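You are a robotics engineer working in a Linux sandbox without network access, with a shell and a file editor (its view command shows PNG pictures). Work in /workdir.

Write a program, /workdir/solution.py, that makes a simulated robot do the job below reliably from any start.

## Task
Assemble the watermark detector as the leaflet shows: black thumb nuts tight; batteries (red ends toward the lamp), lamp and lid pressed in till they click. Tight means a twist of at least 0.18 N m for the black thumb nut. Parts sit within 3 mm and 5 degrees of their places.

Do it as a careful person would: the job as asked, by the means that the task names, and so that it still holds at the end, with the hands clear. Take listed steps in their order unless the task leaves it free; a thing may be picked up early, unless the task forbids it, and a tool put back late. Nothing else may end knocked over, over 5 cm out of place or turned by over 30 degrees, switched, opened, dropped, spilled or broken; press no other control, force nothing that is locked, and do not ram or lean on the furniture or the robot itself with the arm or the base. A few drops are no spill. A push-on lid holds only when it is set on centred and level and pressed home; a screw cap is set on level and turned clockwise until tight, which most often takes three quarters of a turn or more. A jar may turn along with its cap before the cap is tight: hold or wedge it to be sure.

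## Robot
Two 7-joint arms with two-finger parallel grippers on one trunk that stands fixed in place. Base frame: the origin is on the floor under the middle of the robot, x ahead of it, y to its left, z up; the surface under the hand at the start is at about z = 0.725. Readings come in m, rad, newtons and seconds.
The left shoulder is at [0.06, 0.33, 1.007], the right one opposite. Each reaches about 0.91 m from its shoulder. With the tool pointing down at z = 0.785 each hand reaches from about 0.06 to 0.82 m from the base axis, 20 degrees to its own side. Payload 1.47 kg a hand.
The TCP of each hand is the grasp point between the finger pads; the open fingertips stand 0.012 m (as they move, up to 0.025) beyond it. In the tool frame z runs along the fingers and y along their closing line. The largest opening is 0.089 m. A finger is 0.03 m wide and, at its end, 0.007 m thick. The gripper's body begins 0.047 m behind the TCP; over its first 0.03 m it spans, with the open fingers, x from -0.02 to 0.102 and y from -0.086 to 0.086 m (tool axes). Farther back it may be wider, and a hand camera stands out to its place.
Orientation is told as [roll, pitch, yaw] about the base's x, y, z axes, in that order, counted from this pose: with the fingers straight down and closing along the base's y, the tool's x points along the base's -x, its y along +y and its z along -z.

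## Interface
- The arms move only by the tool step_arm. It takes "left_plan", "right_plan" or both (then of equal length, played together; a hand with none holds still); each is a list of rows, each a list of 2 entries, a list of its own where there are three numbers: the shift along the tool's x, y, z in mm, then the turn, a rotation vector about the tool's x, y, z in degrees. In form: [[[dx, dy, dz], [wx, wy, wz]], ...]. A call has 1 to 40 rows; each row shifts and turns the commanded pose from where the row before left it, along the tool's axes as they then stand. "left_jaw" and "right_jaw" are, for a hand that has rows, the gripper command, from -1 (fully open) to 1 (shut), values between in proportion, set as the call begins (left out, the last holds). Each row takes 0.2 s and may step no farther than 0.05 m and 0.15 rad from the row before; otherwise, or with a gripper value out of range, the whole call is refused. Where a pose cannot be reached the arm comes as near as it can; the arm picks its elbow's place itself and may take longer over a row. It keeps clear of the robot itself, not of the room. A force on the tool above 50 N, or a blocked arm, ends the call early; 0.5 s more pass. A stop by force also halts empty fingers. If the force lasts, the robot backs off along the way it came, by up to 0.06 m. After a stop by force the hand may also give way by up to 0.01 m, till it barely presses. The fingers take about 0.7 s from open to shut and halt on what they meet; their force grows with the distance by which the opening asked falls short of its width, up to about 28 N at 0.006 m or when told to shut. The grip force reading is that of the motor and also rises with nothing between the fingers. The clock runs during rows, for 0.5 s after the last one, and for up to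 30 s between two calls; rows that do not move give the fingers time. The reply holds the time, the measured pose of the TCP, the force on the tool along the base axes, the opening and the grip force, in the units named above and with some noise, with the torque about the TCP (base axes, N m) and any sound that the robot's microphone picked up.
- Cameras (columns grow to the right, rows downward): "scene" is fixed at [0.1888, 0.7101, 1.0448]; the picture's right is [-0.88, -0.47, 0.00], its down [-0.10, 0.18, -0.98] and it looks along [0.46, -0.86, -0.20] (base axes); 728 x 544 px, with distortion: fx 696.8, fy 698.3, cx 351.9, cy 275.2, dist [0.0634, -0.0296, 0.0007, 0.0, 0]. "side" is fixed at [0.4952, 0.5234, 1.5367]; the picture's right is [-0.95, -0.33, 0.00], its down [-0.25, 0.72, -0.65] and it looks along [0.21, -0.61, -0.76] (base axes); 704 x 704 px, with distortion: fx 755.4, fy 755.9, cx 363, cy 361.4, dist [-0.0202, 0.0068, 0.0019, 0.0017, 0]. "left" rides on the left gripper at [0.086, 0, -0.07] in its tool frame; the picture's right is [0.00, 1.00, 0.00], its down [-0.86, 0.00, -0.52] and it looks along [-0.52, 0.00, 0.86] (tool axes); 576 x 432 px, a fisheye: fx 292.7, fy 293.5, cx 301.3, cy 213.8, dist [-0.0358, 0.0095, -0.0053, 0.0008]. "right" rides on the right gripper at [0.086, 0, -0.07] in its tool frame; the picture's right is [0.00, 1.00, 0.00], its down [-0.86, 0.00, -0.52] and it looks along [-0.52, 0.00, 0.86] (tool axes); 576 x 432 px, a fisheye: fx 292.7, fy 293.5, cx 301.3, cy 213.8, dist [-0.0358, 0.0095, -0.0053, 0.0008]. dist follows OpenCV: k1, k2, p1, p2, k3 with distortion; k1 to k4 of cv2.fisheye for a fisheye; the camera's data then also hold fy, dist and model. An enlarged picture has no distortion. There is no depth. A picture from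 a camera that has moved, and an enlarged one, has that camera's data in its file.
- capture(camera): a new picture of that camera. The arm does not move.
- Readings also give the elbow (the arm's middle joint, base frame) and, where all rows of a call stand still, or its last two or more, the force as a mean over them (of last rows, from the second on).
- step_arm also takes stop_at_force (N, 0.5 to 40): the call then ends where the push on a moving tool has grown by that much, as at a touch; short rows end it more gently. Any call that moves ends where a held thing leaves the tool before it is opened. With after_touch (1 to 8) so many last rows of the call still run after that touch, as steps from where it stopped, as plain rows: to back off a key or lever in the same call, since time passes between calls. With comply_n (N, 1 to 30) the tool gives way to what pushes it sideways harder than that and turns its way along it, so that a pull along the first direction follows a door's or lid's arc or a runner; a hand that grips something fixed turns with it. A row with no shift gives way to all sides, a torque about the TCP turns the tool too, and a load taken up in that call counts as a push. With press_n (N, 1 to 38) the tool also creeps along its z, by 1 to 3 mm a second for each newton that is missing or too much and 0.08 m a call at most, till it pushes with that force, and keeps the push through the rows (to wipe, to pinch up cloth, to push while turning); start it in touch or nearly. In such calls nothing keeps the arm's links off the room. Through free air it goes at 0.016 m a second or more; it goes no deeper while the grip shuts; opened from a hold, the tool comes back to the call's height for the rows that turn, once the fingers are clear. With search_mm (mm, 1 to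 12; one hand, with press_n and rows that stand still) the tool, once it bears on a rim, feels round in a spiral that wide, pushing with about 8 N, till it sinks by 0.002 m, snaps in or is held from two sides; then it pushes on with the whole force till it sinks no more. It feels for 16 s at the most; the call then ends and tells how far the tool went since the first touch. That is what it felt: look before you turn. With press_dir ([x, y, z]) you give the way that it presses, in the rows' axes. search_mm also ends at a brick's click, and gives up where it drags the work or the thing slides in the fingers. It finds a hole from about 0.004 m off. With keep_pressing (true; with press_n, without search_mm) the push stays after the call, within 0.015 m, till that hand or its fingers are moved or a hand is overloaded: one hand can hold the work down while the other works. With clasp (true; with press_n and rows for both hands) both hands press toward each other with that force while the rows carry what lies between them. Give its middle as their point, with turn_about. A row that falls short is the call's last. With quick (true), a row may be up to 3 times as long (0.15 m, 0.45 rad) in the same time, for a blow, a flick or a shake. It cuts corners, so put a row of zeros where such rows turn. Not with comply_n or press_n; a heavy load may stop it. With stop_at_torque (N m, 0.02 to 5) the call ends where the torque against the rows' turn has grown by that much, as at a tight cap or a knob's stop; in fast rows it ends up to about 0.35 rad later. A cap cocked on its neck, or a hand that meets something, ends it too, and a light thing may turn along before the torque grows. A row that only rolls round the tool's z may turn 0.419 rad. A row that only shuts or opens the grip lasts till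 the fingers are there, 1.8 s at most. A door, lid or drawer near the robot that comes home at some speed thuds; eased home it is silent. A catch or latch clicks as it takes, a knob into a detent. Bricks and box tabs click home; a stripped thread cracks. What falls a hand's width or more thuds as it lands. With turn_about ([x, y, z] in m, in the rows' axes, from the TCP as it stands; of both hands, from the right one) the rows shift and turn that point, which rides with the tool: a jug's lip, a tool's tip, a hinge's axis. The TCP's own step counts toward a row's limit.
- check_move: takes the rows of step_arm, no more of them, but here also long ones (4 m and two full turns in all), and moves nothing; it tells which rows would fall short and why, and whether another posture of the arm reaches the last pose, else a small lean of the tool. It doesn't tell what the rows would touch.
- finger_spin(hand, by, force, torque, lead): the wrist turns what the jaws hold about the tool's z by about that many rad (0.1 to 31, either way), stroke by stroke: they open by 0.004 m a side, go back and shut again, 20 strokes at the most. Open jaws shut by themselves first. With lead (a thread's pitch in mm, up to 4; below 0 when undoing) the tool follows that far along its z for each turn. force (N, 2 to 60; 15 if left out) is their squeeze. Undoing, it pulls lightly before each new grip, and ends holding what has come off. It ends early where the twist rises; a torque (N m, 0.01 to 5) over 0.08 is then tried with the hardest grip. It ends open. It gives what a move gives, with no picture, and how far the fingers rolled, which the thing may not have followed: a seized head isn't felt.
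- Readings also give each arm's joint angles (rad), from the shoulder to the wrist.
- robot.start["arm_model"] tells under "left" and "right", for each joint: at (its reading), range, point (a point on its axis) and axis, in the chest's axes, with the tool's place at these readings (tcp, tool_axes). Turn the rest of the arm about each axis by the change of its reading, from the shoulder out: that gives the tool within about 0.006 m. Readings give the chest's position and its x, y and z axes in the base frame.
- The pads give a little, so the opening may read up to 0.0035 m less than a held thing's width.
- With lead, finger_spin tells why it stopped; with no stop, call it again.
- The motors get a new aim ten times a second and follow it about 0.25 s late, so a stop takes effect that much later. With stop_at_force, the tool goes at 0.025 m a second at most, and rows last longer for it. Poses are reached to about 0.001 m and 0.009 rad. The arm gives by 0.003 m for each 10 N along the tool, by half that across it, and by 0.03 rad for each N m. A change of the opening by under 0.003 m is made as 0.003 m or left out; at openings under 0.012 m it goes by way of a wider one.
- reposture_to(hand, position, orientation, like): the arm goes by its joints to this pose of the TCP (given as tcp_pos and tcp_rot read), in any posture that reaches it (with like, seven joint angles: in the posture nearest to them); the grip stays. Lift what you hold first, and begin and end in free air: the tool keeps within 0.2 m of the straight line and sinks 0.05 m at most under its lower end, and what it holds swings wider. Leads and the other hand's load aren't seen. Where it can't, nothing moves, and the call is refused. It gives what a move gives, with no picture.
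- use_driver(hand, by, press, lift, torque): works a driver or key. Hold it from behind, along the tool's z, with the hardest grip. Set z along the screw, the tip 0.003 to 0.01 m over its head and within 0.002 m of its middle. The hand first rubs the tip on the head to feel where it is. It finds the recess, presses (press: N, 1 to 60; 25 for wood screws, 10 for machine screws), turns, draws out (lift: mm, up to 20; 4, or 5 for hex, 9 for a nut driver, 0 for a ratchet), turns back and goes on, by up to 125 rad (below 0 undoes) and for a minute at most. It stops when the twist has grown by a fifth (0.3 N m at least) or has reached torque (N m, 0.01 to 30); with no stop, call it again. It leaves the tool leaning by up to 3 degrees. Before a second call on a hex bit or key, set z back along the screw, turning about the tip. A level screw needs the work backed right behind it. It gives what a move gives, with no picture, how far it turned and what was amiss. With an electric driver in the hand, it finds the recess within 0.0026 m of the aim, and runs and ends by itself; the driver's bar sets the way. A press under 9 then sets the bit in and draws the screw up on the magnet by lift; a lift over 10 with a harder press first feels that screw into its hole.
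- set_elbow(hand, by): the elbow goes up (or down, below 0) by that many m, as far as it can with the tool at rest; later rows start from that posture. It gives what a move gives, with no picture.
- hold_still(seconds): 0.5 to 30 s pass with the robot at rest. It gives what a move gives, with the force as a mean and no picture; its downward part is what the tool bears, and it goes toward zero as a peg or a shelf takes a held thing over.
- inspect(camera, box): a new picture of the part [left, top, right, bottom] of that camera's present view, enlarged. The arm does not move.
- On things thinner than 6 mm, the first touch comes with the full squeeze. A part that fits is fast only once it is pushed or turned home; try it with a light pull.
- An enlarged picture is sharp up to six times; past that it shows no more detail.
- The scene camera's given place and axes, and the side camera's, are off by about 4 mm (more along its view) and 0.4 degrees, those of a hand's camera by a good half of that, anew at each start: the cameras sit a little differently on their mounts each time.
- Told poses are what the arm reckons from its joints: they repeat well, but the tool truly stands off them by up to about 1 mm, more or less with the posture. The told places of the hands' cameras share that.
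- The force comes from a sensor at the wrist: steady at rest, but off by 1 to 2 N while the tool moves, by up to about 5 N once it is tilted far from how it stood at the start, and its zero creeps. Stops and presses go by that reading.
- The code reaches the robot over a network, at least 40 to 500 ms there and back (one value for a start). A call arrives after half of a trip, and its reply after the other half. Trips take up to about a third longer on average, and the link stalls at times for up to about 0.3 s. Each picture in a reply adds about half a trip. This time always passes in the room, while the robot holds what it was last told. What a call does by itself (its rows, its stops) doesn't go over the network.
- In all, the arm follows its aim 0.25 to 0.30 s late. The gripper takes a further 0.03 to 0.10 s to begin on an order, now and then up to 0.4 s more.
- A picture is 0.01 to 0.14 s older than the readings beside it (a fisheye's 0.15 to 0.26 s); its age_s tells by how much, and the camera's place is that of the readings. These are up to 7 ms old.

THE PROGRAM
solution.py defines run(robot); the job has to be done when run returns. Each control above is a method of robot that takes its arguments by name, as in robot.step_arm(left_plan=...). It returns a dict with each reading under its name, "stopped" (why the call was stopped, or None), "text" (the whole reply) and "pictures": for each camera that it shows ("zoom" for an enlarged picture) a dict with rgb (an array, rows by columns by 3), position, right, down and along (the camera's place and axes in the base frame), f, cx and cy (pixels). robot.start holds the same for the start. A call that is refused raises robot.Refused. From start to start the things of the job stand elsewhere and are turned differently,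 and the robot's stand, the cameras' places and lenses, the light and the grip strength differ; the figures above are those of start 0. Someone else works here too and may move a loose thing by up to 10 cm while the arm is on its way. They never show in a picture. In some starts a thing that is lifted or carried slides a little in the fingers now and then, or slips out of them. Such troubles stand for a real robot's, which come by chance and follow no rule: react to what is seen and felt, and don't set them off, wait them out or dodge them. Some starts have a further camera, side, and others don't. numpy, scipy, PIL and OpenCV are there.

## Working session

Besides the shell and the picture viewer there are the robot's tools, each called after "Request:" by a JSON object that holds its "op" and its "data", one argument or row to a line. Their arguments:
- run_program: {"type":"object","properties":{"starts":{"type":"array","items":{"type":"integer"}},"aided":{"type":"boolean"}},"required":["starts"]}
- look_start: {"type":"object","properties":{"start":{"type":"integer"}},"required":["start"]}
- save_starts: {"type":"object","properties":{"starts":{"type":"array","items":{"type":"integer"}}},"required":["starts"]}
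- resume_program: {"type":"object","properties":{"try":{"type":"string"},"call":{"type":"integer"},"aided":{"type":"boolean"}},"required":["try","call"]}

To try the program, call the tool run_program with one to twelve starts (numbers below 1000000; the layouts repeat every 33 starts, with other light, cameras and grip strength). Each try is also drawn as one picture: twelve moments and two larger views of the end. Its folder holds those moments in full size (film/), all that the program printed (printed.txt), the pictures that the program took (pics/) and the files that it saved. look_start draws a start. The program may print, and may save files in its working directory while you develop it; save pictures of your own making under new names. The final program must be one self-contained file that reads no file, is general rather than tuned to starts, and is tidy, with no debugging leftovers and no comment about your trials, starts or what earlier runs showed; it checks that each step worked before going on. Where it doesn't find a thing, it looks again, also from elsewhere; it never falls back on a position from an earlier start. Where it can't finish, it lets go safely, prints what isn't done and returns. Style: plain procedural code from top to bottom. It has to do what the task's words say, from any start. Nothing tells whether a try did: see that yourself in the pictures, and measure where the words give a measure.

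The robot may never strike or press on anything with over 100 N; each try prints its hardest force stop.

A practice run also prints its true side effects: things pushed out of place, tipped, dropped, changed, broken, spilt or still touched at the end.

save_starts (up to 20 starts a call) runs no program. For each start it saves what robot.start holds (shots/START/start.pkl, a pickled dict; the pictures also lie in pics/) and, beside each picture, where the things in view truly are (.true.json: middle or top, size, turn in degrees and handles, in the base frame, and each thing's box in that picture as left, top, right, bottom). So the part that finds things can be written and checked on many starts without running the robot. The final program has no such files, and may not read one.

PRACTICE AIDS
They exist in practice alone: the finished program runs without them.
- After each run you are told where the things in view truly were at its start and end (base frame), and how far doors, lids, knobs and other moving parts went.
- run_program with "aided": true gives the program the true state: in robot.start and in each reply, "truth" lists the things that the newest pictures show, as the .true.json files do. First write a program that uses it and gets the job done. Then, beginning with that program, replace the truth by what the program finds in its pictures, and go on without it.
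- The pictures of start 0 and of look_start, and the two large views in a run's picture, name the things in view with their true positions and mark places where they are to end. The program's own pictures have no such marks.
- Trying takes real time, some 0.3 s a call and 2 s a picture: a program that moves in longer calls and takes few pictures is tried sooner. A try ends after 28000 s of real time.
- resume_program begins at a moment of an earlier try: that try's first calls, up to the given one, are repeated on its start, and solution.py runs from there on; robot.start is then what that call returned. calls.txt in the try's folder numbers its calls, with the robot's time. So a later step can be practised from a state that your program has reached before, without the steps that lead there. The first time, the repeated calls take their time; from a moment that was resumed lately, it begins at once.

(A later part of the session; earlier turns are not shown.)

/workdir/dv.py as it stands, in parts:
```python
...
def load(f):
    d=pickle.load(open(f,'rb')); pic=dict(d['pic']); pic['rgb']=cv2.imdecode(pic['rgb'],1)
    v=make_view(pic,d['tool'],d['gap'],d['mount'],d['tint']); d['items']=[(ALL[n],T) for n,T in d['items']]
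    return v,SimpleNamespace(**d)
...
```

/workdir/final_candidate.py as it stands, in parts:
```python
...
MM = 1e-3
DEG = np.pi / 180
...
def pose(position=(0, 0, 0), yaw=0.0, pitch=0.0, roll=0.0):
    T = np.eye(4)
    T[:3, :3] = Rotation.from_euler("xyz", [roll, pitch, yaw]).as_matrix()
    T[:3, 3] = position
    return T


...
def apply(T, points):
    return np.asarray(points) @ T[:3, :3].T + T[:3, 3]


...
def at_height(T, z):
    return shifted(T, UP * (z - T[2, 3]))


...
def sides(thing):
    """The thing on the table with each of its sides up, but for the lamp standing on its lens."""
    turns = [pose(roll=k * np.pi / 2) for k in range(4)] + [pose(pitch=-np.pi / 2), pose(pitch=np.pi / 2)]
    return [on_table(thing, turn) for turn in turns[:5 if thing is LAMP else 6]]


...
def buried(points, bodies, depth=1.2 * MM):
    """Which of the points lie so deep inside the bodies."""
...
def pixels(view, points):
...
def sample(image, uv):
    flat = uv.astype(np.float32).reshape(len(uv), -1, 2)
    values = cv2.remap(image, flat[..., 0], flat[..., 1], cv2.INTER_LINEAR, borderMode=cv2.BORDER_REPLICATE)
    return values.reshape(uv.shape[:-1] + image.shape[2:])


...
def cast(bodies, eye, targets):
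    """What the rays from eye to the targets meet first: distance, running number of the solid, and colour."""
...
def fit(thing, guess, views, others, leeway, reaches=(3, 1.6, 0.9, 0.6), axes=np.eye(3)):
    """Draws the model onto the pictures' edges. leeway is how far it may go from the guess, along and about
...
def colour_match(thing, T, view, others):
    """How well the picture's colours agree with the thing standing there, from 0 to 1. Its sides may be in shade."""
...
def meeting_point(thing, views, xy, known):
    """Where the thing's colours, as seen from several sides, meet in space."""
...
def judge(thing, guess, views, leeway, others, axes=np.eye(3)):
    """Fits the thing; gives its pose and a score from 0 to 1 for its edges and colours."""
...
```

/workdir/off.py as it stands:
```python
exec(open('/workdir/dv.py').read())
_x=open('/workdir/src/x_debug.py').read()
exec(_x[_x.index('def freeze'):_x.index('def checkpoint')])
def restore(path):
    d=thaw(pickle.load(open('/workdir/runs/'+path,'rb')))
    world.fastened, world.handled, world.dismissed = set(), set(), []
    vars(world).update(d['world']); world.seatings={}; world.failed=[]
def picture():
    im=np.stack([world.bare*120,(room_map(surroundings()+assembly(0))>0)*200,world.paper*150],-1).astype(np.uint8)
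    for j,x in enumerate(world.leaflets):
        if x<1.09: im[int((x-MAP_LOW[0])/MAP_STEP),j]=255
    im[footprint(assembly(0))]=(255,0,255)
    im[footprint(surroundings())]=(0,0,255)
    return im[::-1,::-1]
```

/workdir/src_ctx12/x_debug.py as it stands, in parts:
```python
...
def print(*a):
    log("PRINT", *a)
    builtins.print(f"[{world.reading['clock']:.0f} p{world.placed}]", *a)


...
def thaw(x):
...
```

View /tmp/m.png

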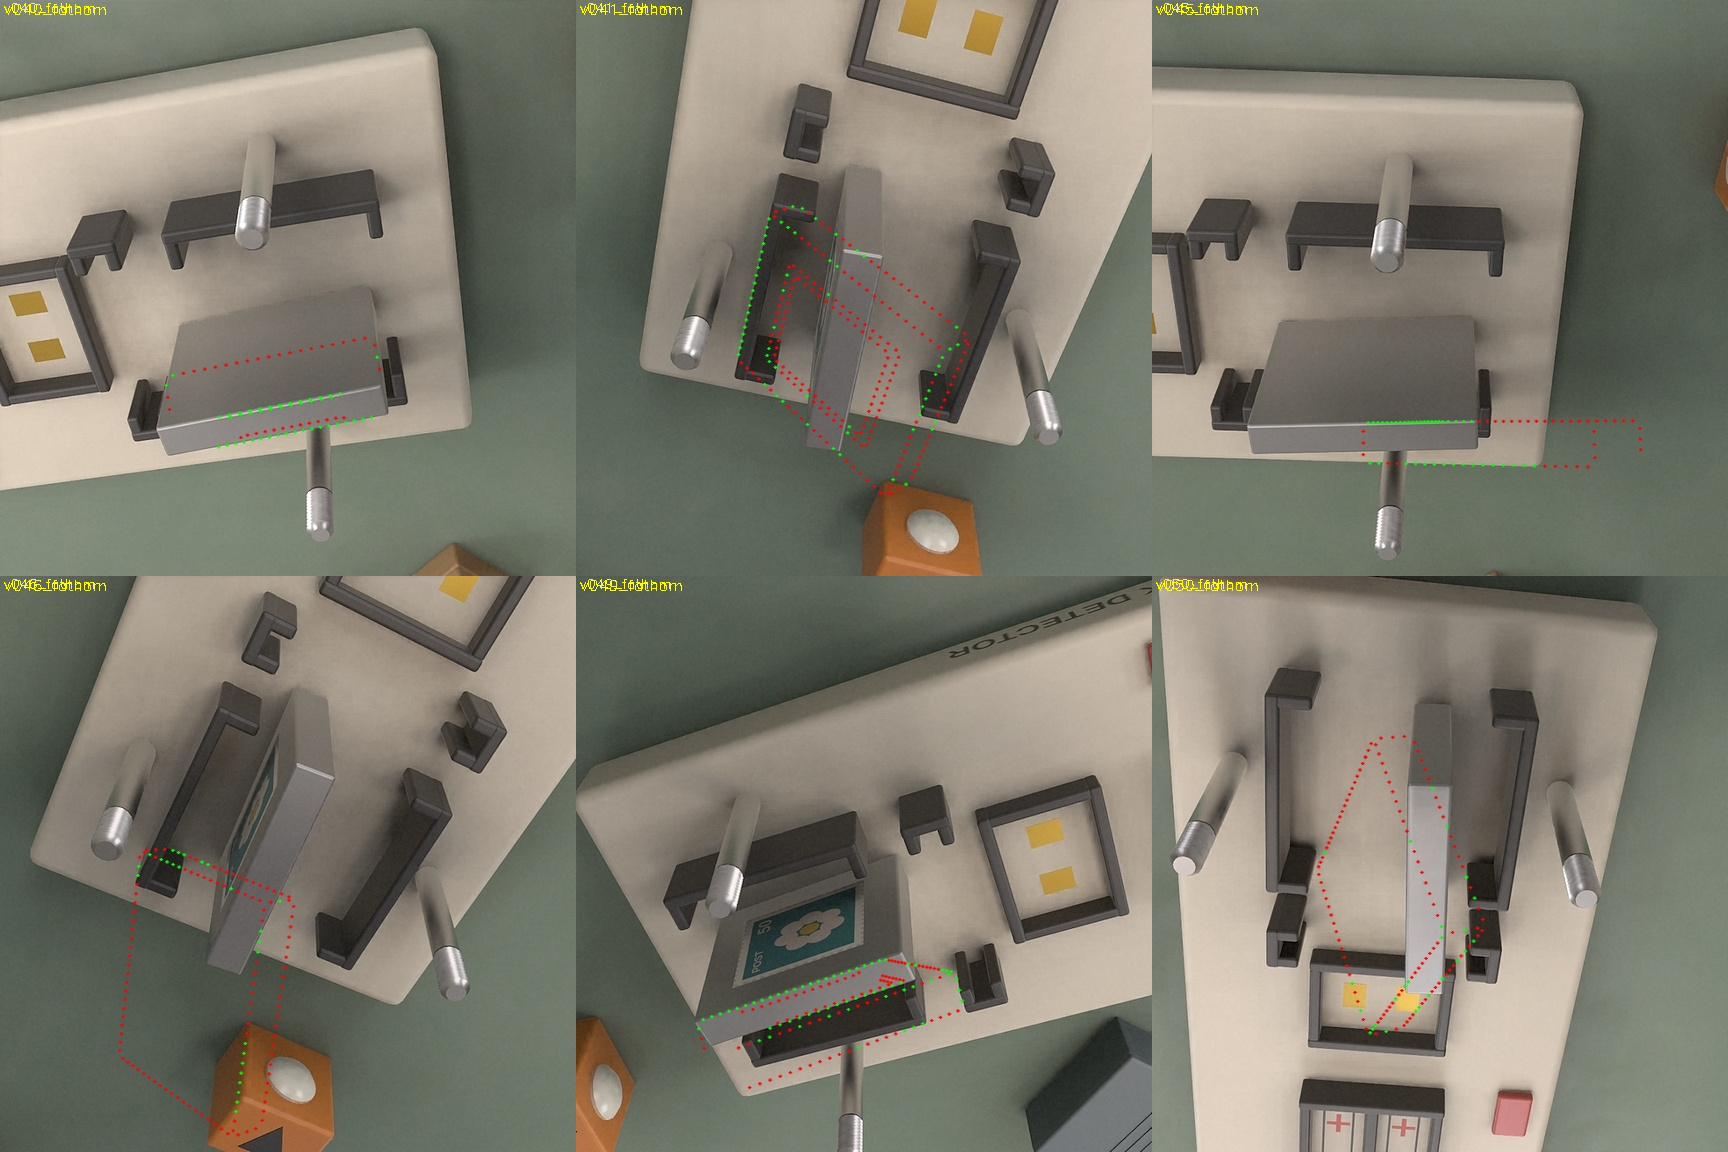

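```bash
cd /workdir; cat src/c_vision.py
```

```text
# ---------------------------------------------------------------- seeing

def camera_of(picture):
    T = pose(picture["position"])
    T[:3, :3] = Rotation.from_matrix(np.stack([picture[k] for k in ("right", "down", "along")], 1)).as_matrix()
    return T


def make_view(picture, tool, gap, mount, usual_tint=None):
    """A picture with its corrected camera pose, its colours counted from the table's, and the fingers in it."""
    told = camera_of(picture)
    rgb = picture["rgb"].astype(np.float32)
    level = np.log(cv2.GaussianBlur(rgb, (0, 0), 0.9) + 8)
    tint = np.stack([level[..., 0] - level[..., 1], level[..., 2] - level[..., 1], level[..., 1]], -1)
    few = tint[::4, ::4].reshape(-1, 3)
    table = np.array([-0.15, -0.14, 4.8], np.float32) if usual_tint is None else usual_tint.copy()
    for leeway in (0.16, 0.08, 0.05) if usual_tint is None else (0.06,):
        green = few[(norm(few[:, :2] - table[:2], axis=1) < leeway) & (few[:, 2] > 3.6)]
        if len(green) > 0.08 * len(few):
            table = np.median(green, 0)
    return SimpleNamespace(lens=picture, told=told, camera=told @ mount, rgb=rgb, tint=tint - table, table=table,
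                           tool=tool, hand=(gripper(gap), tool))


def pixels(view, points):
    lens = view.lens
    p = apply(inv(view.camera), points)
    x, y, z = p[..., 0], p[..., 1], p[..., 2]
    if lens.get("model") == "fisheye":
        r = np.maximum(np.hypot(x, y), 1e-9)
        t, k = np.minimum(np.arctan2(r, z), 1.5), lens["dist"]
        scale = np.where(t < 1.0, t * (1 + k[0] * t ** 2 + k[1] * t ** 4 + k[2] * t ** 6 + k[3] * t ** 8), 9) / r
    else:
        scale = 1 / np.maximum(z, 1e-3)
    return np.stack([lens["f"] * x * scale + lens["cx"], lens.get("fy", lens["f"]) * y * scale + lens["cy"]], -1)


def in_picture(view, uv, margin=4):
    height, width = view.rgb.shape[:2]
    return (uv.min(-1) > margin) & (uv[..., 0] < width - margin) & (uv[..., 1] < height - margin)


def sample(image, uv):
    flat = uv.astype(np.float32).reshape(len(uv), -1, 2)
    values = cv2.remap(image, flat[..., 0], flat[..., 1], cv2.INTER_LINEAR, borderMode=cv2.BORDER_REPLICATE)
    return values.reshape(uv.shape[:-1] + image.shape[2:])


def likeness(tint, colour):
    c = COLOUR_TABLE[colour]
    hue = ((tint[..., 0] - c[..., 0]) ** 2 + (tint[..., 1] - c[..., 1]) ** 2) / c[..., 3] ** 2
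    return np.exp(-0.5 * (hue + ((tint[..., 2] - c[..., 2]) / c[..., 4]) ** 2))


def cast(bodies, eye, targets):
    """What the rays from eye to the targets meet first: distance, running number of the solid, and colour."""
    rays = unit(targets - eye)
    depth, owner = np.full(len(rays), np.inf), np.full(len(rays), -1)
    colours = []
    for solids, T in bodies:
        start, d = apply(inv(T), eye), rays @ T[:3, :3]
        d[np.abs(d) < 1e-9] = 1e-9
        for s in solids:
            o = start - s.centre
            t1, t2 = (-s.half - o) / d, (s.half - o) / d
            near, far = np.minimum(t1, t2).max(1), np.maximum(t1, t2).min(1)
            if s.axis is not None:
                k = [(s.axis + 1) % 3, (s.axis + 2) % 3]
                a, b = (d[:, k] ** 2).sum(1), d[:, k] @ o[k]
                square = b * b - a * (o[k] @ o[k] - s.half[k[0]] ** 2)
                root = np.sqrt(np.maximum(square, 0))
                near = np.maximum(near, (-b - root) / a)
                far = np.where(square > 0, np.minimum(far, (-b + root) / a), -1)
            hit = (near < far) & (near > 0) & (near < depth)
            depth[hit], owner[hit] = near[hit], len(colours)
            colours.append(s.colour)
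    return depth, owner, np.array(colours + [COLOUR_INDEX["table"]])[owner]


def outline(thing, T, view, others, most=10000):
    """The thing's edge points that this view should show, with the colours on either side of them."""
    K = thing.edges[::1 + len(thing.edges) // most]
    eye = view.camera[:3, 3]
    place, bevel, side, own = apply(T, K[:, :3]), K[:, 12:13], K[:, 13], K[:, 14]
    along, first, second = (K[:, i:i + 3] @ T[:3, :3].T for i in (3, 6, 9))
    to_eye = unit(eye - place)
    a, b = (first * to_eye).sum(1), (second * to_eye).sum(1)
    out = unit(np.cross(along, to_eye))
    out *= np.where(side != 0, side, np.sign((out * (first + second)).sum(1)))[:, None]
    rim = (a * b < 0) | (side != 0)
    crease = (a > 0.2) & (b > 0.2) & thing.creases & (own == 0)
    place = place + bevel * np.where(rim[:, None], out, (first + second) / np.sqrt(2))
    step = 0.4 * MM + 0.42 * bevel * (side == 0)[:, None]
    keep = (rim | crease) & (np.abs((along * to_eye).sum(1)) < 0.93) & in_picture(view, pixels(view, place), 8)
    place, along, out, own, step, crease = (x[keep] for x in (place, along, out, own, step, crease))
    n = len(place)
    depth, owner, colour = cast([(thing.solids, T)] + others, eye, np.r_[place - 0.3 * MM * out, place + step * out])
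    open_side = depth[n:] > norm(place - eye, axis=1) - 6 * MM
    keep = (owner[:n] == own) & open_side & ((colour[:n] != colour[n:]) | crease)
    keep &= colour[n:] != COLOUR_INDEX["finger"]
    return SimpleNamespace(place=place[keep], along=along[keep], out=out[keep], inner=colour[:n][keep],
                           outer=colour[n:][keep], count=int(keep.sum()))


def find_edges(view, seen, reach):
    """Looks across each expected edge for the real one: pixel, direction in px^-1 m, offset, whether it was found."""
    uv = pixels(view, seen.place)
    along = pixels(view, seen.place + seen.along * MM) - uv
    across = unit(along)[:, ::-1] * [-1, 1]
    scale = ((pixels(view, seen.place + seen.out * MM) - uv) * across).sum(1) / MM
    across, scale = across * np.sign(scale)[:, None], np.maximum(np.abs(scale), 100)
    pixel = 1 / np.median(scale)
    blur, reach = max(0.16 * MM, 0.8 * pixel), max(reach, 2 * pixel)
    step = blur / 1.6
    count = int(reach / step) + 5
    offsets = np.arange(-count, count + 1) * step
    spread = np.linspace(-1, 1, 5) * max(1, 1.5 * pixel / MM)
    grid = (uv[:, None, None] + (across * scale[:, None])[:, None, None] * offsets[None, :, None, None]
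            + along[:, None, None] * spread[None, None, :, None])
    profile = sample(view.rgb, grid).mean(2)
    slope = gaussian_filter1d(profile, 1.6, axis=1, order=1) * 5 / (profile.mean(1, keepdims=True) + 12)
    change = np.stack([2 * (slope[..., 0] - slope[..., 1]), 2 * (slope[..., 2] - slope[..., 1]), slope.mean(-1)], -1)
    inner, outer = COLOUR_TABLE[seen.inner], COLOUR_TABLE[seen.outer]
    expected = (outer[:, :3] - inner[:, :3]) * [2, 2, 1]
    sure = (norm(expected, axis=1) > 0.6) & (np.maximum(inner[:, 4], outer[:, 4]) < 1)
    strength = norm(change, axis=2)
    strength[sure[:, None] & ((change * expected[:, None]).sum(2) < 0)] = 0
    merit = np.sqrt(strength) * np.exp(-0.5 * (offsets / reach) ** 2)
    merit[(strength < np.roll(strength, 1, 1)) | (strength < np.roll(strength, -1, 1))] = 0
    merit[:, :4] = merit[:, -4:] = 0
    rows, k = np.arange(len(uv)), np.clip(merit.argmax(1), 1, 2 * count - 1)
    before, peak, after = strength[rows, k - 1], strength[rows, k], strength[rows, k + 1]
    offset = offsets[k] + step * np.clip(0.5 * (before - after) / np.minimum(before - 2 * peak + after, -1e-6), -1, 1)
    found = (merit[rows, k] > 0) & (peak > np.clip(0.15 * norm(expected, axis=1), 0.06, 0.2))
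    return uv + across * (scale * offset)[:, None], across / scale[:, None], offset, found, pixel


def fit(thing, guess, views, others, leeway, reaches=(3, 1.6, 0.9, 0.6), axes=np.eye(3)):
    """Draws the model onto the pictures' edges. leeway is how far it may go from the guess, along and about
    the axes, in mm and degrees. Gives the pose and the share of its edges that the pictures bear out."""
    stiffness = np.diag(1 / (np.array(leeway) * np.repeat([MM, DEG], 3)) ** 2)
    frame = np.eye(4)
    frame[:3, :3], frame[:3, 3] = axes, guess[:3, 3]
    local = inv(frame) @ guess
    x, share = np.zeros(6), 0.0
    for reach in reaches:
        T, columns = frame @ twist(x) @ local, []
        for view in views:
            seen = outline(thing, T, view, others + [view.hand])
            if seen.count < 10:
                return guess, 0.0
            target, across, _, found, pixel = find_edges(view, seen, reach * MM)
            points = apply(inv(T), seen.place)
            columns.append([found, np.full(seen.count, pixel)] + [
                ((pixels(view, apply(frame @ twist(x + dx) @ local, points)) - target) * across).sum(1)
                for dx in np.r_[np.zeros((1, 6)), np.eye(6) * 1e-4]])
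        found, pixel, miss, *moved = np.concatenate(columns, 1)
        slope, dx = (np.array(moved) - miss).T / 1e-4, np.zeros(6)
        for width in (1, 0.5, 0.3, 0.2, 0.2):
            scatter = np.maximum(width * reach * MM, 0.4 * pixel)
            weight = found / (1 + ((miss + slope @ dx) / scatter) ** 2) ** 2 / np.maximum(0.3 * MM, 0.7 * pixel) ** 2
            dx = -np.linalg.solve(slope.T @ (slope * weight[:, None]) + stiffness,
                                  slope.T @ (weight * miss) + stiffness @ x)
        x = x + dx
        share = np.mean(found * (np.abs(miss + slope @ dx) < np.maximum(0.35 * MM, 0.8 * pixel)))
    return frame @ twist(x) @ local, share


def colour_match(thing, T, view, others):
    """How well the picture's colours agree with the thing standing there, from 0 to 1. Its sides may be in shade."""
    eye, radius = view.camera[:3, 3], norm(thing.half)
    grid = np.stack(np.meshgrid(*[np.linspace(-radius, radius, 44)] * 2), -1).reshape(-1, 2)
    points = T[:3, 3] + grid @ view.camera[:3, :2].T
    depth, owner, colour = cast([(thing.solids, T)] + others + [view.hand], eye, points)
    uv = pixels(view, points)
    mine = (owner >= 0) & (owner < len(thing.solids)) & in_picture(view, uv) & (colour != COLOUR_INDEX["open"])
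    if mine.sum() < 8:
        return 0.0
    height = np.minimum(depth, 1) * unit(points - eye)[:, 2]
    steep = np.hypot(*np.gradient(height.reshape(44, 44), radius / 22)).ravel() > 0.4
    shades = np.multiply.outer(np.outer([0, 0.5, 1], steep[mine]), SHADE)
    match = np.minimum(3 * likeness(sample(view.tint, uv[mine]) - shades, colour[mine]).max(0), 1)
    if thing is BLOCK:
        match[cast(others, eye, points[mine])[1] >= 0] = 1
    return np.mean(match) * np.mean([match[colour[mine] == c].mean() for c in set(colour[mine])]) ** 0.5


def plane(z, low, high, step):
    x, y = np.meshgrid(np.arange(low[0], high[0], step), np.arange(low[1], high[1], step), indexing="ij")
    return np.stack([x, y, np.full_like(x, z)], -1)


def top_view(view, points):
    """The picture laid onto a level plane of points: colours, and where it shows that plane at all."""
    uv, coarse = pixels(view, points), points[::3, ::3]
    hidden = cast([view.hand], view.camera[:3, 3], coarse.reshape(-1, 3))[1].reshape(coarse.shape[:2]) >= 0
    hidden = np.kron(maximum_filter(hidden, 3), np.ones((3, 3), bool))[:uv.shape[0], :uv.shape[1]]
    return sample(view.tint, uv), in_picture(view, uv) & ~hidden


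def resemblance(thing, view, points, known):
    """How much each point of the plane looks like the thing, and how much like the table or a known body."""
    tint, shown = top_view(view, points)
    table = likeness(tint, COLOUR_INDEX["table"]) * shown
    tint = tint - cv2.blur(tint * table[..., None], (51, 51)) / (cv2.blur(table, (51, 51))[..., None] + 0.02)
    like = np.max([likeness(tint, COLOUR_INDEX[colour]) for colour in thing.cues], 0) * shown
    _, owner, colour = (x.reshape(shown.shape) for x in cast(known, view.camera[:3, 3], points.reshape(-1, 3)))
    usual = likeness(tint, colour) * (owner >= 0) * shown
    return np.maximum(like - usual, 0), np.maximum(table, usual)


def blobs(thing, view, low, high, known):
    """The likeliest places for the thing: patches of its size and colour with nothing strange round them."""
    step = 2.5 * MM
    maps = resemblance(thing, view, plane(TABLE + 15 * MM, low, high, step), known)
    size = int(1.7 * np.sqrt(np.sort(thing.half)[1:].prod()) / step) | 1
    span = int(2 * thing.half.max() / step) | 1
    inner, outer = (span + 4, span + 4), (span + 20, span + 20)
    ring = [(cv2.boxFilter(x, -1, outer, normalize=False) - cv2.boxFilter(x, -1, inner, normalize=False))
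            / (np.prod(outer) - np.prod(inner)) for x in maps]
    score = (cv2.blur(maps[0], (size, size)) - ring[0]) * (0.15 + ring[1]) ** 2
    peaks = np.argwhere((score == maximum_filter(score, size + 2)) & (score > max(0.02, 0.2 * score.max())))
    return np.array(low) + peaks[np.argsort(-score[tuple(peaks.T)])] * step


def meeting_point(thing, views, xy, known):
    """Where the thing's colours, as seen from several sides, meet in space."""
    step, best = 2 * MM, (-1, None)
    for z in TABLE + np.arange(4, 75, 4) * MM:
        points = plane(z, xy - 0.05, xy + 0.05, step)
        common = np.min([resemblance(thing, view, points, known)[0] for view in views], 0)
        heap = cv2.GaussianBlur(common, (0, 0), 0.5 * norm(thing.half) / step, borderType=cv2.BORDER_CONSTANT)
        best = max(best, (heap.max(), points.reshape(-1, 3)[heap.argmax()]), key=lambda f: f[0])
    return best[1]


def scan(thing, resting, xy, view, radius):
    """Tries the resting pose at all headings and places round xy; gives the best few with their scores."""
    size = norm(thing.half)
    step = max(MM, size / 55)
    z = resting[2, 3] + 0.5 * half_height(thing, resting)
    slack, margin = int(radius / step), int(1.5 * size / step) + 4
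    low = np.array(xy) - (slack + margin) * step
    tint, shown = top_view(view, plane(z, low, low + (2 * (slack + margin) + 0.5) * step, step))
    smooth = cv2.GaussianBlur(tint * np.float32([2, 2, 0.8]), (0, 0), 0.9)
    gx, gy = np.gradient(smooth, axis=0), np.gradient(smooth, axis=1)
    edges = np.array([norm(gx * np.cos(a) + gy * np.sin(a), axis=2) for a in np.arange(8) * np.pi / 8])
    edges = np.maximum(edges - 0.7 * np.roll(edges, 4, 0), 0)
    faint = 0.01 + 0.05 * norm(COLOUR_TABLE[thing.solids[0].colour, :3] * [2, 2, 0.8])
    edges = (edges / (edges + faint) * shown).astype(np.float32)
    likes = {s.colour: np.float32(0.5) * likeness(tint, s.colour) * shown for s in thing.solids}
    eye, width = view.camera[:3, 3], 2 * slack + 1
    period = max(thing.period, DEG) if abs(resting[2, 2]) > 0.99 else 2 * np.pi
    tries = []
    for yaw in np.arange(0, period - 1e-6, min(2.5 * step / size, 7.5 * DEG)):
        T = pose((xy[0], xy[1], 0), yaw) @ resting
        seen = outline(thing, T, view, [], most=700)
        if seen.count < 8:
            continue
        edge, beside, inside = ((eye + (p - eye) * ((z - eye[2]) / (p[:, 2:] - eye[2])))[:, :2] for p in (
            seen.place, seen.place + seen.along * MM, seen.place - seen.out * 1.5 * MM))
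        ways = np.round(np.arctan2(*(beside - edge).T[::-1]) / (np.pi / 8) + 4).astype(int) % 8
        edge, inside = (np.clip(np.round((p - low) / step).astype(int) - slack, 0, 2 * margin) for p in (edge, inside))
        score = np.zeros((width, width), np.float32)
        for way, (i, j), (k, m), colour in zip(ways, edge, inside, seen.inner):
            score += edges[way, i:i + width, j:j + width]
            score += likes[colour][k:k + width, m:m + width]
        best = np.unravel_index(score.argmax(), score.shape)
        tries.append((score.max() / seen.count, yaw, shifted(T, np.r_[(np.array(best) - slack) * step, 0])))
    chosen = []
    for score, yaw, T in sorted(tries, key=lambda t: -t[0]):
        apart = all(abs((yaw - other + period / 2) % period - period / 2) > 0.5 for _, other, _ in chosen)
        if apart and len(chosen) < 2 and score > 0.85 * max(t[0] for t in tries):
            chosen.append((score, yaw, T))
    return [(T, score) for score, _, T in chosen]


def judge(thing, guess, views, leeway, others, axes=np.eye(3)):
    """Fits the thing; gives its pose and a score from 0 to 1 for its edges and colours."""
    T, share = fit(thing, guess, views, others, leeway, axes=axes)
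    scores = []
    for view in views:
        whole = outline(thing, T, view, others + [view.hand]).count / (1 + outline(
            thing, T, SimpleNamespace(**{**vars(view), "camera": facing(view.camera, T[:3, 3])}), others).count)
        scores.append(share * colour_match(thing, T, view, others) * min(1.0, 0.3 + whole))
    return T, np.mean(scores)


def best_of(fits):
    return max(fits, key=lambda f: f[1], default=(None, 0.0))


def facing(camera, point):
    """The camera turned on the spot so as to look at the point."""
    T = camera.copy()
    T[:3, :3] = Rotation.align_vectors([point - camera[:3, 3]], [camera[:3, 2]])[0].as_matrix() @ camera[:3, :3]
    return T
```

```bash
cd /workdir; cat src/b_models.py; sed -n 120,222p src/x_debug.py
```

```text
# ---------------------------------------------------------------- models

Solid = namedtuple("Solid", "centre half colour bevel axis")

# Colours as offsets from the table's green: log red/green, log blue/green, log brightness, and their leeway.
COLOURS = {
    "table": (0.0, 0.0, -0.1, 0.06, 0.6), "white": (0.21, 0.03, 0.45, 0.07, 0.4),
    "black": (0.15, 0.15, -0.9, 0.12, 0.45), "red": (1.0, 0.1, -0.7, 0.4, 0.6),
    "steel": (0.14, 0.13, 0.0, 0.15, 1.0), "grey": (0.14, 0.12, 0.2, 0.06, 0.45),
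    "teal": (-0.2, 0.17, 0.15, 0.3, 0.5), "paper": (0.14, 0.1, 0.55, 0.15, 0.4),
    "clear": (0.025, 0.09, 0.12, 0.04, 0.3), "blue": (0.0, 0.43, -0.35, 0.12, 0.45),
    "navy": (-0.05, 0.5, -0.6, 0.16, 0.5), "nut": (0.15, 0.13, -0.6, 0.07, 0.4),
    "green": (-0.3, -0.3, -0.15, 0.17, 0.5), "orange": (0.72, -0.5, -0.1, 0.2, 0.5),
    "slate": (0.08, 0.19, -0.1, 0.06, 0.45), "wood": (0.5, -0.23, -0.25, 0.15, 0.5),
    "shadow": (0.15, 0.15, -1.5, 0.3, 0.9), "open": (0.0, 0.0, 0.0, 9.0, 9.0),
    "finger": (0.15, 0.15, -1.3, 0.15, 0.6), "amber": (0.76, -0.6, -0.2, 0.36, 0.7),
    "lens": (0.2, 0.0, 0.2, 0.12, 0.9), "ink": (0.15, 0.14, -0.5, 0.12, 0.7), "knurl": (0.12, 0.1, -0.9, 0.11, 0.7),
    "emerald": (-0.4, -0.3, -0.05, 0.2, 0.5),
}
COLOUR_INDEX = {name: i for i, name in enumerate(COLOURS)}
COLOUR_TABLE = np.array(list(COLOURS.values()), np.float32)
SHADE = np.array([-0.15, -0.08, -0.85])  # what an upright face, lit by the table alone, loses


def box(u, v, w, colour, bevel=0.5):
    span = np.array([sorted(u), sorted(v), sorted(w)], float) * MM
    return Solid(span.mean(1), (span[:, 1] - span[:, 0]) / 2, COLOUR_INDEX[colour], bevel * MM, None)


def rod(centre, axis, radius, length, colour, bevel=0.5):
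    half = np.full(3, radius * MM)
    half[axis] = length * MM / 2
    return Solid(np.array(centre, float) * MM, half, COLOUR_INDEX[colour], bevel * MM, axis)


def skeleton(solids, spacing=2.0 * MM):
    """Points along the solids' edges: place, direction, the two faces' normals, rounding, side, owner."""
    rows, E = [], np.eye(3)
    for i, s in enumerate(solids):
        inner = s.half - s.bevel
        for a in range(3) if s.axis is None else [s.axis]:
            b, c = (a + 1) % 3, (a + 2) % 3
            n = int(max(2 * inner[a] / spacing, min(2.2 * inner[a] / MM, 3)))
            along = ((np.arange(n) + 0.5) / max(n, 1) * 2 - 1) * inner[a]
            if s.axis is None:
                for sb, sc, t in product((-1, 1), (-1, 1), along):
                    place = s.centre + E[a] * t + E[b] * sb * inner[b] + E[c] * sc * inner[c]
                    rows.append(np.r_[place, E[a], E[b] * sb, E[c] * sc, s.bevel, 0, i])
                continue
            for side, t in product((-1, 1), along):
                rows.append(np.r_[s.centre + E[a] * t, E[a], E[b], E[c], s.half[b], side, i])
            count = max(14, int(2 * np.pi * inner[b] / spacing))
            for side, t in product((-1, 1), np.arange(count) * 2 * np.pi / count):
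                out = E[b] * np.cos(t) + E[c] * np.sin(t)
                place = s.centre + E[a] * side * inner[a] + out * inner[b]
                rows.append(np.r_[place, np.cross(E[a], out), out, E[a] * side, s.bevel, 0, i])
    return np.array(rows)


def model(name, size, cues, solids, creases=False, period=180, marks=()):
    """cues: the colours that give it away from afar; period: the turn about z, in degrees, that leaves it the same;
    marks: printed patches, of which only the colour counts."""
    return SimpleNamespace(name=name, half=np.array(size) * MM / 2, cues=cues, solids=[*solids, *marks],
                           edges=skeleton(solids), creases=creases, period=period * DEG)


PLATE = 22.0
TRAY, SOCKET, SLOT, POCKET = -61.5, -1.5, 23.5, 62.5
POST, POST_TOP = 37.0, 66.0


def base_solids():
    """The base in its own frame: x runs from the battery tray to the posts, z starts at its foot."""
    def wall(middle, u, v, height):
        return box((middle + u[0], middle + u[1]), v, (PLATE, PLATE + height), "black")

    solids = [box((-102.5, 102.5), (-52, 52), (2.7, PLATE), "white", 2.2), wall(TRAY, (-26, 26), (-2, 2), 7),
              box((-47.5, -31.5), (-45, -35), (PLATE, PLATE + 3), "red", 0.7)]
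    for s in (-1, 1):
        solids += [wall(TRAY, (25.5 * s, 28.5 * s), (-20, 20), 9), wall(TRAY, (-26, 26), (17 * s, 20 * s), 7),
                   wall(SOCKET, (11.4 * s, 14.4 * s), (-18.4, 18.4), 6),
                   wall(SOCKET, (-12, 12), (15.4 * s, 18.4 * s), 6),
                   wall(SLOT, (-5.4, 5.4), (24.4 * s, 27.4 * s), 16),
                   wall(POCKET, (-23.4, 23.4), (24.4 * s, 27.4 * s), 16),
                   rod((POCKET, POST * s, (PLATE + POST_TOP) / 2), 2, 3, POST_TOP - PLATE, "steel", 1)]
        for t in (-1, 1):
            solids += [wall(SLOT, (2.4 * t, 5.4 * t), (20 * s, 25 * s), 16),
                       wall(POCKET, (20.4 * t, 23.4 * t), (18 * s, 25 * s), 16)]
    return solids


BASE = model("detector base", (205, 104, 44), ["white"], base_solids(), period=360)
STAMP = model("stamp plate", (40, 48, 8), ["grey", "paper"], [
    box((-20, 20), (-24, 24), (-4, 4), "grey"), box((-13, 13), (-15.5, 15.5), (4, 4.05), "paper", 0),
    box((-11.2, 11.2), (-13.4, 13.4), (4.05, 4.1), "teal", 0)], creases=True)
BLOCK = model("clear acrylic block", (40, 48, 20), ["clear"], [
    box((-20, 20), (-24, 24), (-10, 10), "clear", 0.4)], creases=True)
FRAME = model("blue clamp frame", (48, 94, 6), ["blue"], [
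    box((-24, 24), (-47, 47), (-3, 3), "blue", 0.3), rod((0, 0, 3), 2, 18, 0.05, "open", 0),
    rod((0, -POST, 3), 2, 3.75, 0.05, "open", 0), rod((0, POST, 3), 2, 3.75, 0.05, "open", 0)])
NUT = model("black thumb nut", (26, 26, 13), ["nut"], [
    rod((0, 0, 2), 2, 13.3, 9, "knurl", 0.3), rod((0, 0, 6.5), 2, 3.3, 0.05, "shadow", 0),
    rod((0, 0, -4.5), 2, 7.5, 4, "knurl", 0.3), rod((0, 0, -6.5), 2, 3.3, 0.05, "shadow", 0)], period=0)
FILTER = model("green filter slide", (4, 48, 42), ["green", "wood"], [
    box((-2, 2), (-24, 24), (7.1, 21), "emerald"), box((-2, 2), (-24, 24), (-21, -14.8), "emerald"),
    box((-2, 2), (-24, -18), (-16, 8), "emerald"), box((-2, 2), (18, 24), (-16, 8), "emerald"),
    box((-0.3, 0.3), (-19, 19), (-16, 8), "open", 0)], creases=True)
LAMP = model("orange lamp plug", (22, 30, 32), ["orange"], [
    box((-11, 11), (-15, 15), (-16, 16), "amber", 1.5), rod((12.6, 0, 3.3), 0, 7.7, 3.3, "lens", 1.5)], period=360,
    marks=[box((x, x + 3), (x / 2 - 2.3, 2.3 - x / 2), (16, 16.05), "ink", 0) for x in (-6.5, -3.5, -0.5)])
BATTERY = model("battery", (50, 14, 14), ["navy", "red"], [
    rod((-7, 0, 0), 0, 7, 36, "navy"), rod((17.4, 0, 0), 0, 7, 12.8, "red"),
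    rod((24.4, 0, 0), 0, 2.5, 1.2, "steel", 0.3)], period=360)
LID = model("grey battery lid", (64, 47, 19), ["slate"], [
    box((-32, 32), (-23.5, 23.5), (-9, 9.6), "slate", 0.4),
    box((-29.4, 29.4), (-20.9, 20.9), (-9.05, -9), "open", 0)], creases=True)
STANDS = {
    FRAME.name: [box((-34, 34), (23 * s, 31 * s), (-15, -3), "wood") for s in (-1, 1)] + [
        box((-5, 5), (-23, 23), (-15, -3), "wood")],
    FILTER.name: [box((2.5 * s, 20 * s), (-30, 30), (-31, -11), "wood") for s in (-1, 1)],
    BATTERY.name: [box((-18, 18), (-26, 26), (-11, -4), "wood")],
}


def lying(height, pitch=0, roll=0):
    return pose((0, 0, TABLE + height * MM), 0, pitch * DEG, roll * DEG)


# The ways in which each thing may lie, the usual one first.
RESTINGS = {
    BASE.name: [lying(0)], STAMP.name: [lying(4)], BLOCK.name: [lying(10)], FRAME.name: [lying(15), lying(3)],
    NUT.name: [lying(6.5)], FILTER.name: [lying(31), lying(21)], LAMP.name: [lying(16)],
    BATTERY.name: [lying(11), lying(7)], LID.name: [lying(9.5)],
}


def half_height(thing, T):
    return np.abs(T[2, :3]) @ thing.half


def on_table(thing, T):
    return at_height(T, TABLE + half_height(thing, T))


def flattened(thing, T):
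    """The thing at T let down flat, to the height of its lowest point."""
    flat = levelled(T)
    return at_height(flat, max(T[2, 3] - half_height(thing, T), TABLE) + half_height(thing, flat))


def sides(thing):
    """The thing on the table with each of its sides up, but for the lamp standing on its lens."""
    turns = [pose(roll=k * np.pi / 2) for k in range(4)] + [pose(pitch=-np.pi / 2), pose(pitch=np.pi / 2)]
    return [on_table(thing, turn) for turn in turns[:5 if thing is LAMP else 6]]


def symmetries(thing):
    """The turns that leave the thing as it was."""
    if thing is NUT:
        return [pose(yaw=a) for a in np.arange(0, 360, 30) * DEG]
    if thing is BATTERY:
        return [pose(roll=a) for a in np.arange(0, 360, 15) * DEG]
    return [pose(yaw=yaw, roll=roll) for yaw in ([0] if thing is LAMP else [0, np.pi])
            for roll in ([0, np.pi] if thing in (BLOCK, FRAME) else [0])]


def look_alikes(thing):
    """No turn at all, then the turns that leave the thing's outline much as it was, though not the thing."""
    kept = [np.eye(4)]
    for turn in (twist(np.r_[0, 0, 0, by]) for by in Rotation.create_group("O").as_rotvec()):
        alike = np.abs(np.log(np.abs(turn[:3, :3]) @ thing.half / thing.half)).max() < 0.2
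        if alike and not any(np.allclose(turn @ same, other) for same in symmetries(thing) for other in kept):
            kept.append(turn)
    return kept


def distinct(thing, poses):
    """Those of the poses that have, as far as can be told, a different side of the thing up."""
    turns, kept = np.array(symmetries(thing))[:, :3, :3], []
    for T in poses:
        if all((turns @ T[2, :3] @ other[2, :3]).max() < np.cos(16 * DEG) for other in kept):
            kept.append(T)
    return kept


def buried(points, bodies, depth=1.2 * MM):
    """Which of the points lie so deep inside the bodies."""
    inside = np.zeros(points.shape[:-1], bool)
    for solids, T in bodies:
        local = apply(inv(T), points)
        for s in solids:
            inside |= (np.abs(local - s.centre) < s.half - depth).all(-1)
    return inside


def reach_of_tips(gap):
    """How far the fingertips stand beyond the TCP at this opening."""
    return np.sqrt(0.055 ** 2 - (gap / 2 - 0.009) ** 2) - 0.030


def gripper(gap):
    """The hand's solids in the tool frame."""
    tip, pad = reach_of_tips(gap) / MM, gap / 2 / MM
    solids = [box((-27, 27), (-52, 52), (-150, -47), "finger"), box((-56, -27), (-20, 20), (-120, -80), "finger")]
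    for s in (-1, 1):
        solids += [box((-15.5, 15.5), (pad * s, (pad + 7) * s), (tip - 38, tip), "finger"),
                   box((-9, 9), ((pad + 7) * s, (pad + 13.5) * s), (tip - 38, tip - 7), "finger"),
                   box((-15, 15), ((pad + 3) * s, (pad + 19) * s), (tip - 68, tip - 38), "finger"),
                   box((-7, 7), ((pad + 19) * s, (pad + 48) * s), (tip - 90, tip - 52), "finger")]
    return solids


    if len(a) == 1:
        log("  wide", show("wide", view, [], 0))


def a_judge(r, thing, *a, **k):
    LAST["fits"].append((thing, r[0], r[1]))


def best_fit(name, others=()):
    if not LAST["fits"]:
        return show(name, LAST["view"], [], 0)
    thing, T, score = max(LAST["fits"], key=lambda f: f[2])
    items = [(thing, T)] + ([(BASE, world.base)] if LAST["base"] is not None and world.base is not None else [])
    return f"{show(name, LAST['view'], items, score, list(others) + [(thing.solids, T)])} {thing.name} {np.array([f[2] for f in LAST['fits']])} at {T[:3, 3] * 1000} {heading(T) / DEG:.0f} base {LAST['base']}"


def a_fit(r, thing, *a, **k):
    if thing is BASE:
        LAST["base"] = round(float(r[1]), 2)


def near_assembly():
    return [] if world.base is None else assembly(world.placed)


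def a_play(r, hand, path, gap=None, settle=0, **o):
    notes = [l for l in world.reading["text"].split("\n") if l and "joints allow" not in l and not l.startswith(("left_", "right_", "clock", "chest"))]
    if notes or ("stop_at_torque" in o and twist_felt(hand) > 0.06):
        log("    play", hand, len(path), o, state(hand), [n[:110] for n in notes])


def b_step(number):
    log("STEP", number, STEPS[number].thing.name)
    if number not in LAST:
        LAST[number] = 1
        checkpoint(str(number))
    if number == STOP_AT:
        raise SystemExit


def a_way(w, *a):
    log("  way", w and (w.hand, round(w.cost, 2), "w", round(w.width * 1000), "grip", six(w.grip), "part", getattr(w, "part", None) and w.part.pose[:3, 3] * 1000, "goal", w.goal if w.goal is None else (w.goal[:2, 3] * 1000, round(heading(w.goal) / DEG))))


def a_measure(r, number, way):
    log("  measure", r or "", best_fit("measure", near_assembly()), "held", six(way.held @ way.grip), "base", world.base is not None and np.r_[world.base[:3, 3] * 1000, heading(world.base) / DEG])


def a_lower(r, hand, *a):
    w = world.held
    log("  lowered", r, a, state(hand), "" if not w or w.goal is not None or world.base is None else six(inv(world.base @ pose(w.seat[:3, 3])) @ tool(hand) @ w.held @ inv(w.seat) @ pose(w.seat[:3, 3])))


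hook("look", after=a_look)
hook("judge", after=a_judge)
hook("fit", after=a_fit)
hook("play", after=a_play)
hook("recognise", before=lambda *a: LAST.update(n=len(LAST["fits"])), after=lambda r, *a: LAST["n"] or log("  recognise", best_fit("rec")))


def a_fathom(r, thing, views, xy, known, seat):
    T, score = r
    names = [show("fathom", v, [] if T is None else [(thing, T)], score, known) for v in views]
    pickle.dump(freeze(dict(thing=thing, xy=xy, known=known, names=names, seat=seat)), open(names[0] + ".known", "wb"))
    log("  fathom", names, thing.name, xy * 1000, "score", score, T is not None and (T[:3, 3] * 1000, "up", T[2, :3], "heading", round(heading(T) / DEG)))


hook("fathom", after=a_fathom)
hook("put_aside", before=lambda way: log("  PUT ASIDE", state(way.hand)))
hook("remember", after=lambda r, thing, T: log("  FOUND", thing.name, T[:3, 3] * 1000, round(heading(T) / DEG)))
hook("sight", after=lambda r, *a: log("  sight", r or "", best_fit("sight", near_assembly())))
hook("carry_out", before=b_step)
hook("choose", after=a_way)
hook("better_place", after=a_way)
hook("shoving", after=lambda w, n, part: log("  SHOVE", part.thing.name, part.pose[:3, 3] * 1000, w and (w.hand, round(w.cost, 2), w.start[:3, 3] * 1000, w.shift * 1000)))
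hook("measure", after=a_measure)
hook("lower", after=a_lower)
hook("close_on", after=lambda r, hand, *a: log("  closed", state(hand)))
hook("seat_height", after=lambda r, n: log("  seat_height", r if isinstance(r, str) else r * 1000, best_fit("seat", near_assembly()[:n + 1])))
hook("unwind", before=lambda hand: log("  UNWIND", world.reading[hand + "_joint angles"]), after=lambda r, hand: log("  unwound", world.reading[hand + "_joint angles"]))
hook("screw", after=lambda r, *a: log("  screwed", a, r))
hook("calibrate", after=lambda r, hand: log("  calibrated", r or "", hand, world.calibrated, six(world.mount[hand])))
hook("slide_base", after=lambda r, way: log("  slid", np.r_[world.base[:3, 3] * 1000, heading(world.base) / DEG], LAST["base"], show("slid", LAST["view"], [(BASE, world.base)], 0)))
hook("fit_base", after=lambda r, view, *a: r and log("  base lost", LAST["base"], show("lost", view, [], 0)))
ATTEMPTS = 7
real_run, real_begin = run, begin


def run(robot):
    global begin, prepare
    t0 = time.time()
    if RESUME:
        begin = lambda r: restore(robot, RESUME)
        first, real_carry = int(RESUME.split("_")[-1][:-3]), carry_out
        prepare = lambda: None
        globals()["carry_out"] = lambda n: n >= first and real_carry(n)
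    try:
        real_run(Counting(robot))
    except SystemExit:
        pass
    except Exception:
        print(traceback.format_exc()[-900:])
    log("real seconds", time.time() - t0)
```

```bash
cd /workdir; cat > t30.py <<'E'
exec(open('/workdir/off.py').read())
restore('046_start227/cp_0.pk')
for nm in ['v040','v045','v049']:
    d=thaw(pickle.load(open(f'runs/046_start227/{nm}_fathom.known','rb')))
    views=[load(f'runs/046_start227/{n}.pkl')[0] for n in d['names']]
    thing,xy,known,seat=d['thing'],d['xy'],d['known'],d['seat']
    mid=meeting_point(thing,views,xy,known)
    print(nm,'xy',xy*1000,'mid',mid*1000)
    best=None
    for yaw in (2,-88,92,182,103,13,-77,193):
        for side in sides(thing):
            T=pose((0.594,0.038,0),yaw*DEG)@at_height(side,0.767)
            T2,s=judge(thing,T,views,(5,5,5,10,10,10),known)
            if best is None or s>best[0]: best=(s,T2,yaw,side[2,:3])
    T=best[1]
    print('  near truth',best[0],T[:3,3]*1000,T[2,:3],best[2])
    print('  share',fit(thing,T,views,known,(5,5,5,10,10,10))[1],'colour',[colour_match(thing,T,v,known) for v in views])
    for v in views:
        pts=apply(T,np.array([(0,0,-4),(0,0,4),(17,0,4),(-20,0,0),(20,0,0),(0,24,0),(0,-24,0)])*MM)
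        vis=cast([(thing.solids,T)],v.camera[:3,3],pts)[0]>norm(pts-v.camera[:3,3],axis=1)-0.001
        print('   tints',sample(v.tint,pixels(v,pts))[vis].round(2).tolist())
    pts=apply(T,thing.edges[:,:3])
    print('  buried',buried(pts,known).mean(),buried(pts,known,-4*MM).any())
E
python3 t30.py
```

```text
v040 xy [585.76  41.49] mid [595.76  41.49 785.  ]
  near truth 0.8766084256085305 [595.17  38.08 767.54] [-1.  0. -0.] 13
  share 0.8826291079812206 colour [np.float64(0.9975307690654177), np.float64(0.9888266208773164)]
   tints [[0.1599999964237213, 0.07999999821186066, -0.14000000059604645], [0.15000000596046448, 0.14000000059604645, 0.10999999940395355], [0.17000000178813934, 0.05999999865889549, -0.2199999988079071]]
   tints [[0.17000000178813934, 0.09000000357627869, -0.3700000047683716], [0.15000000596046448, 0.12999999523162842, -0.05000000074505806], [0.1899999976158142, 0.05999999865889549, 0.1599999964237213]]
  buried 0.0 True
v045 xy [577.7  50.4] mid [603.7  80.4 785. ]
  near truth 0.8456973902913714 [595.19  37.91 767.09] [ 1. -0. -0.] 193
  share 0.8701754385964913 colour [np.float64(0.9930420580367746), np.float64(0.9585673041740824)]
   tints [[0.17000000178813934, 0.07000000029802322, -0.15000000596046448], [0.1599999964237213, 0.14000000059604645, 0.07000000029802322]]
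   tints [[0.2199999988079071, -0.07999999821186066, -0.2800000011920929], [0.17000000178813934, 0.05000000074505806, -0.2199999988079071], [0.17000000178813934, 0.15000000596046448, -0.0], [0.1899999976158142, 0.05999999865889549, 0.2199999988079071]]
  buried 0.0 True
v049 xy [602.5  22.5] mid [594.5  34.5 785. ]
  near truth 0.8723361756025548 [595.36  37.95 767.3 ] [ 1. -0.  0.] 193
  share 0.936026936026936 colour [np.float64(0.9460962040443146), np.float64(0.9178163438258925)]
   tints [[0.23999999463558197, -0.3700000047683716, -0.30000001192092896], [0.1599999964237213, 0.05999999865889549, -0.3700000047683716], [0.15000000596046448, 0.15000000596046448, 0.28999999165534973], [0.20000000298023224, 0.05999999865889549, 0.3499999940395355]]
   tints [[0.12999999523162842, 0.14000000059604645, 0.38999998569488525], [0.12999999523162842, 0.029999999329447746, -0.5]]
  buried 0.0 True
```

```bash
cd /workdir; grep -n "def over_base" -A6 src/e_plan.py; ls runs/*/*.known | wc -l; nproc; free -g | head -2; ls runs/*/*.known | sed 's/_start.*//' | sort | uniq -c; cat t29.py | head -40
```

```text
48:def over_base(point):
49-    return np.all(np.abs(apply(inv(world.base), point)[:2]) < BASE.half[:2])
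50-
51-
52-def off_seat(number, T):
53-    """The shift and the turn by which the part at T is off its seat."""
54-    step = STEPS[number]
763
2
               total        used        free      shared  buff/cache   available
Mem:               3           0           2           0           1           3
      1 runs/030
     15 runs/031
     20 runs/032
    265 runs/033
      9 runs/034
     26 runs/036
      7 runs/037
      7 runs/038
     10 runs/039
     16 runs/040
      1 runs/041
      5 runs/042
     49 runs/043
      1 runs/044
    192 runs/045
    139 runs/046
exec(open('/workdir/off.py').read())
for f in ('v045','v048','v064'):
    restore('043_start214/cp_2.pk'); world.tries=[]
    v,d=load('runs/043_start214/'+f+'_fathom.pkl')
    T=[T for th,T in d.items if th is FRAME][0]
    part=[p for p in world.loose if p.thing is FRAME][0]; part.pose=T
    t=time.time(); w=choose(2,[part])
    print(f, time.time()-t, w and (w.hand,w.cost,six(w.grip),w.goal is not None and w.goal[:3,3], six(T@w.grip), tips_over_table(T@w.grip,w.width)/MM))
```

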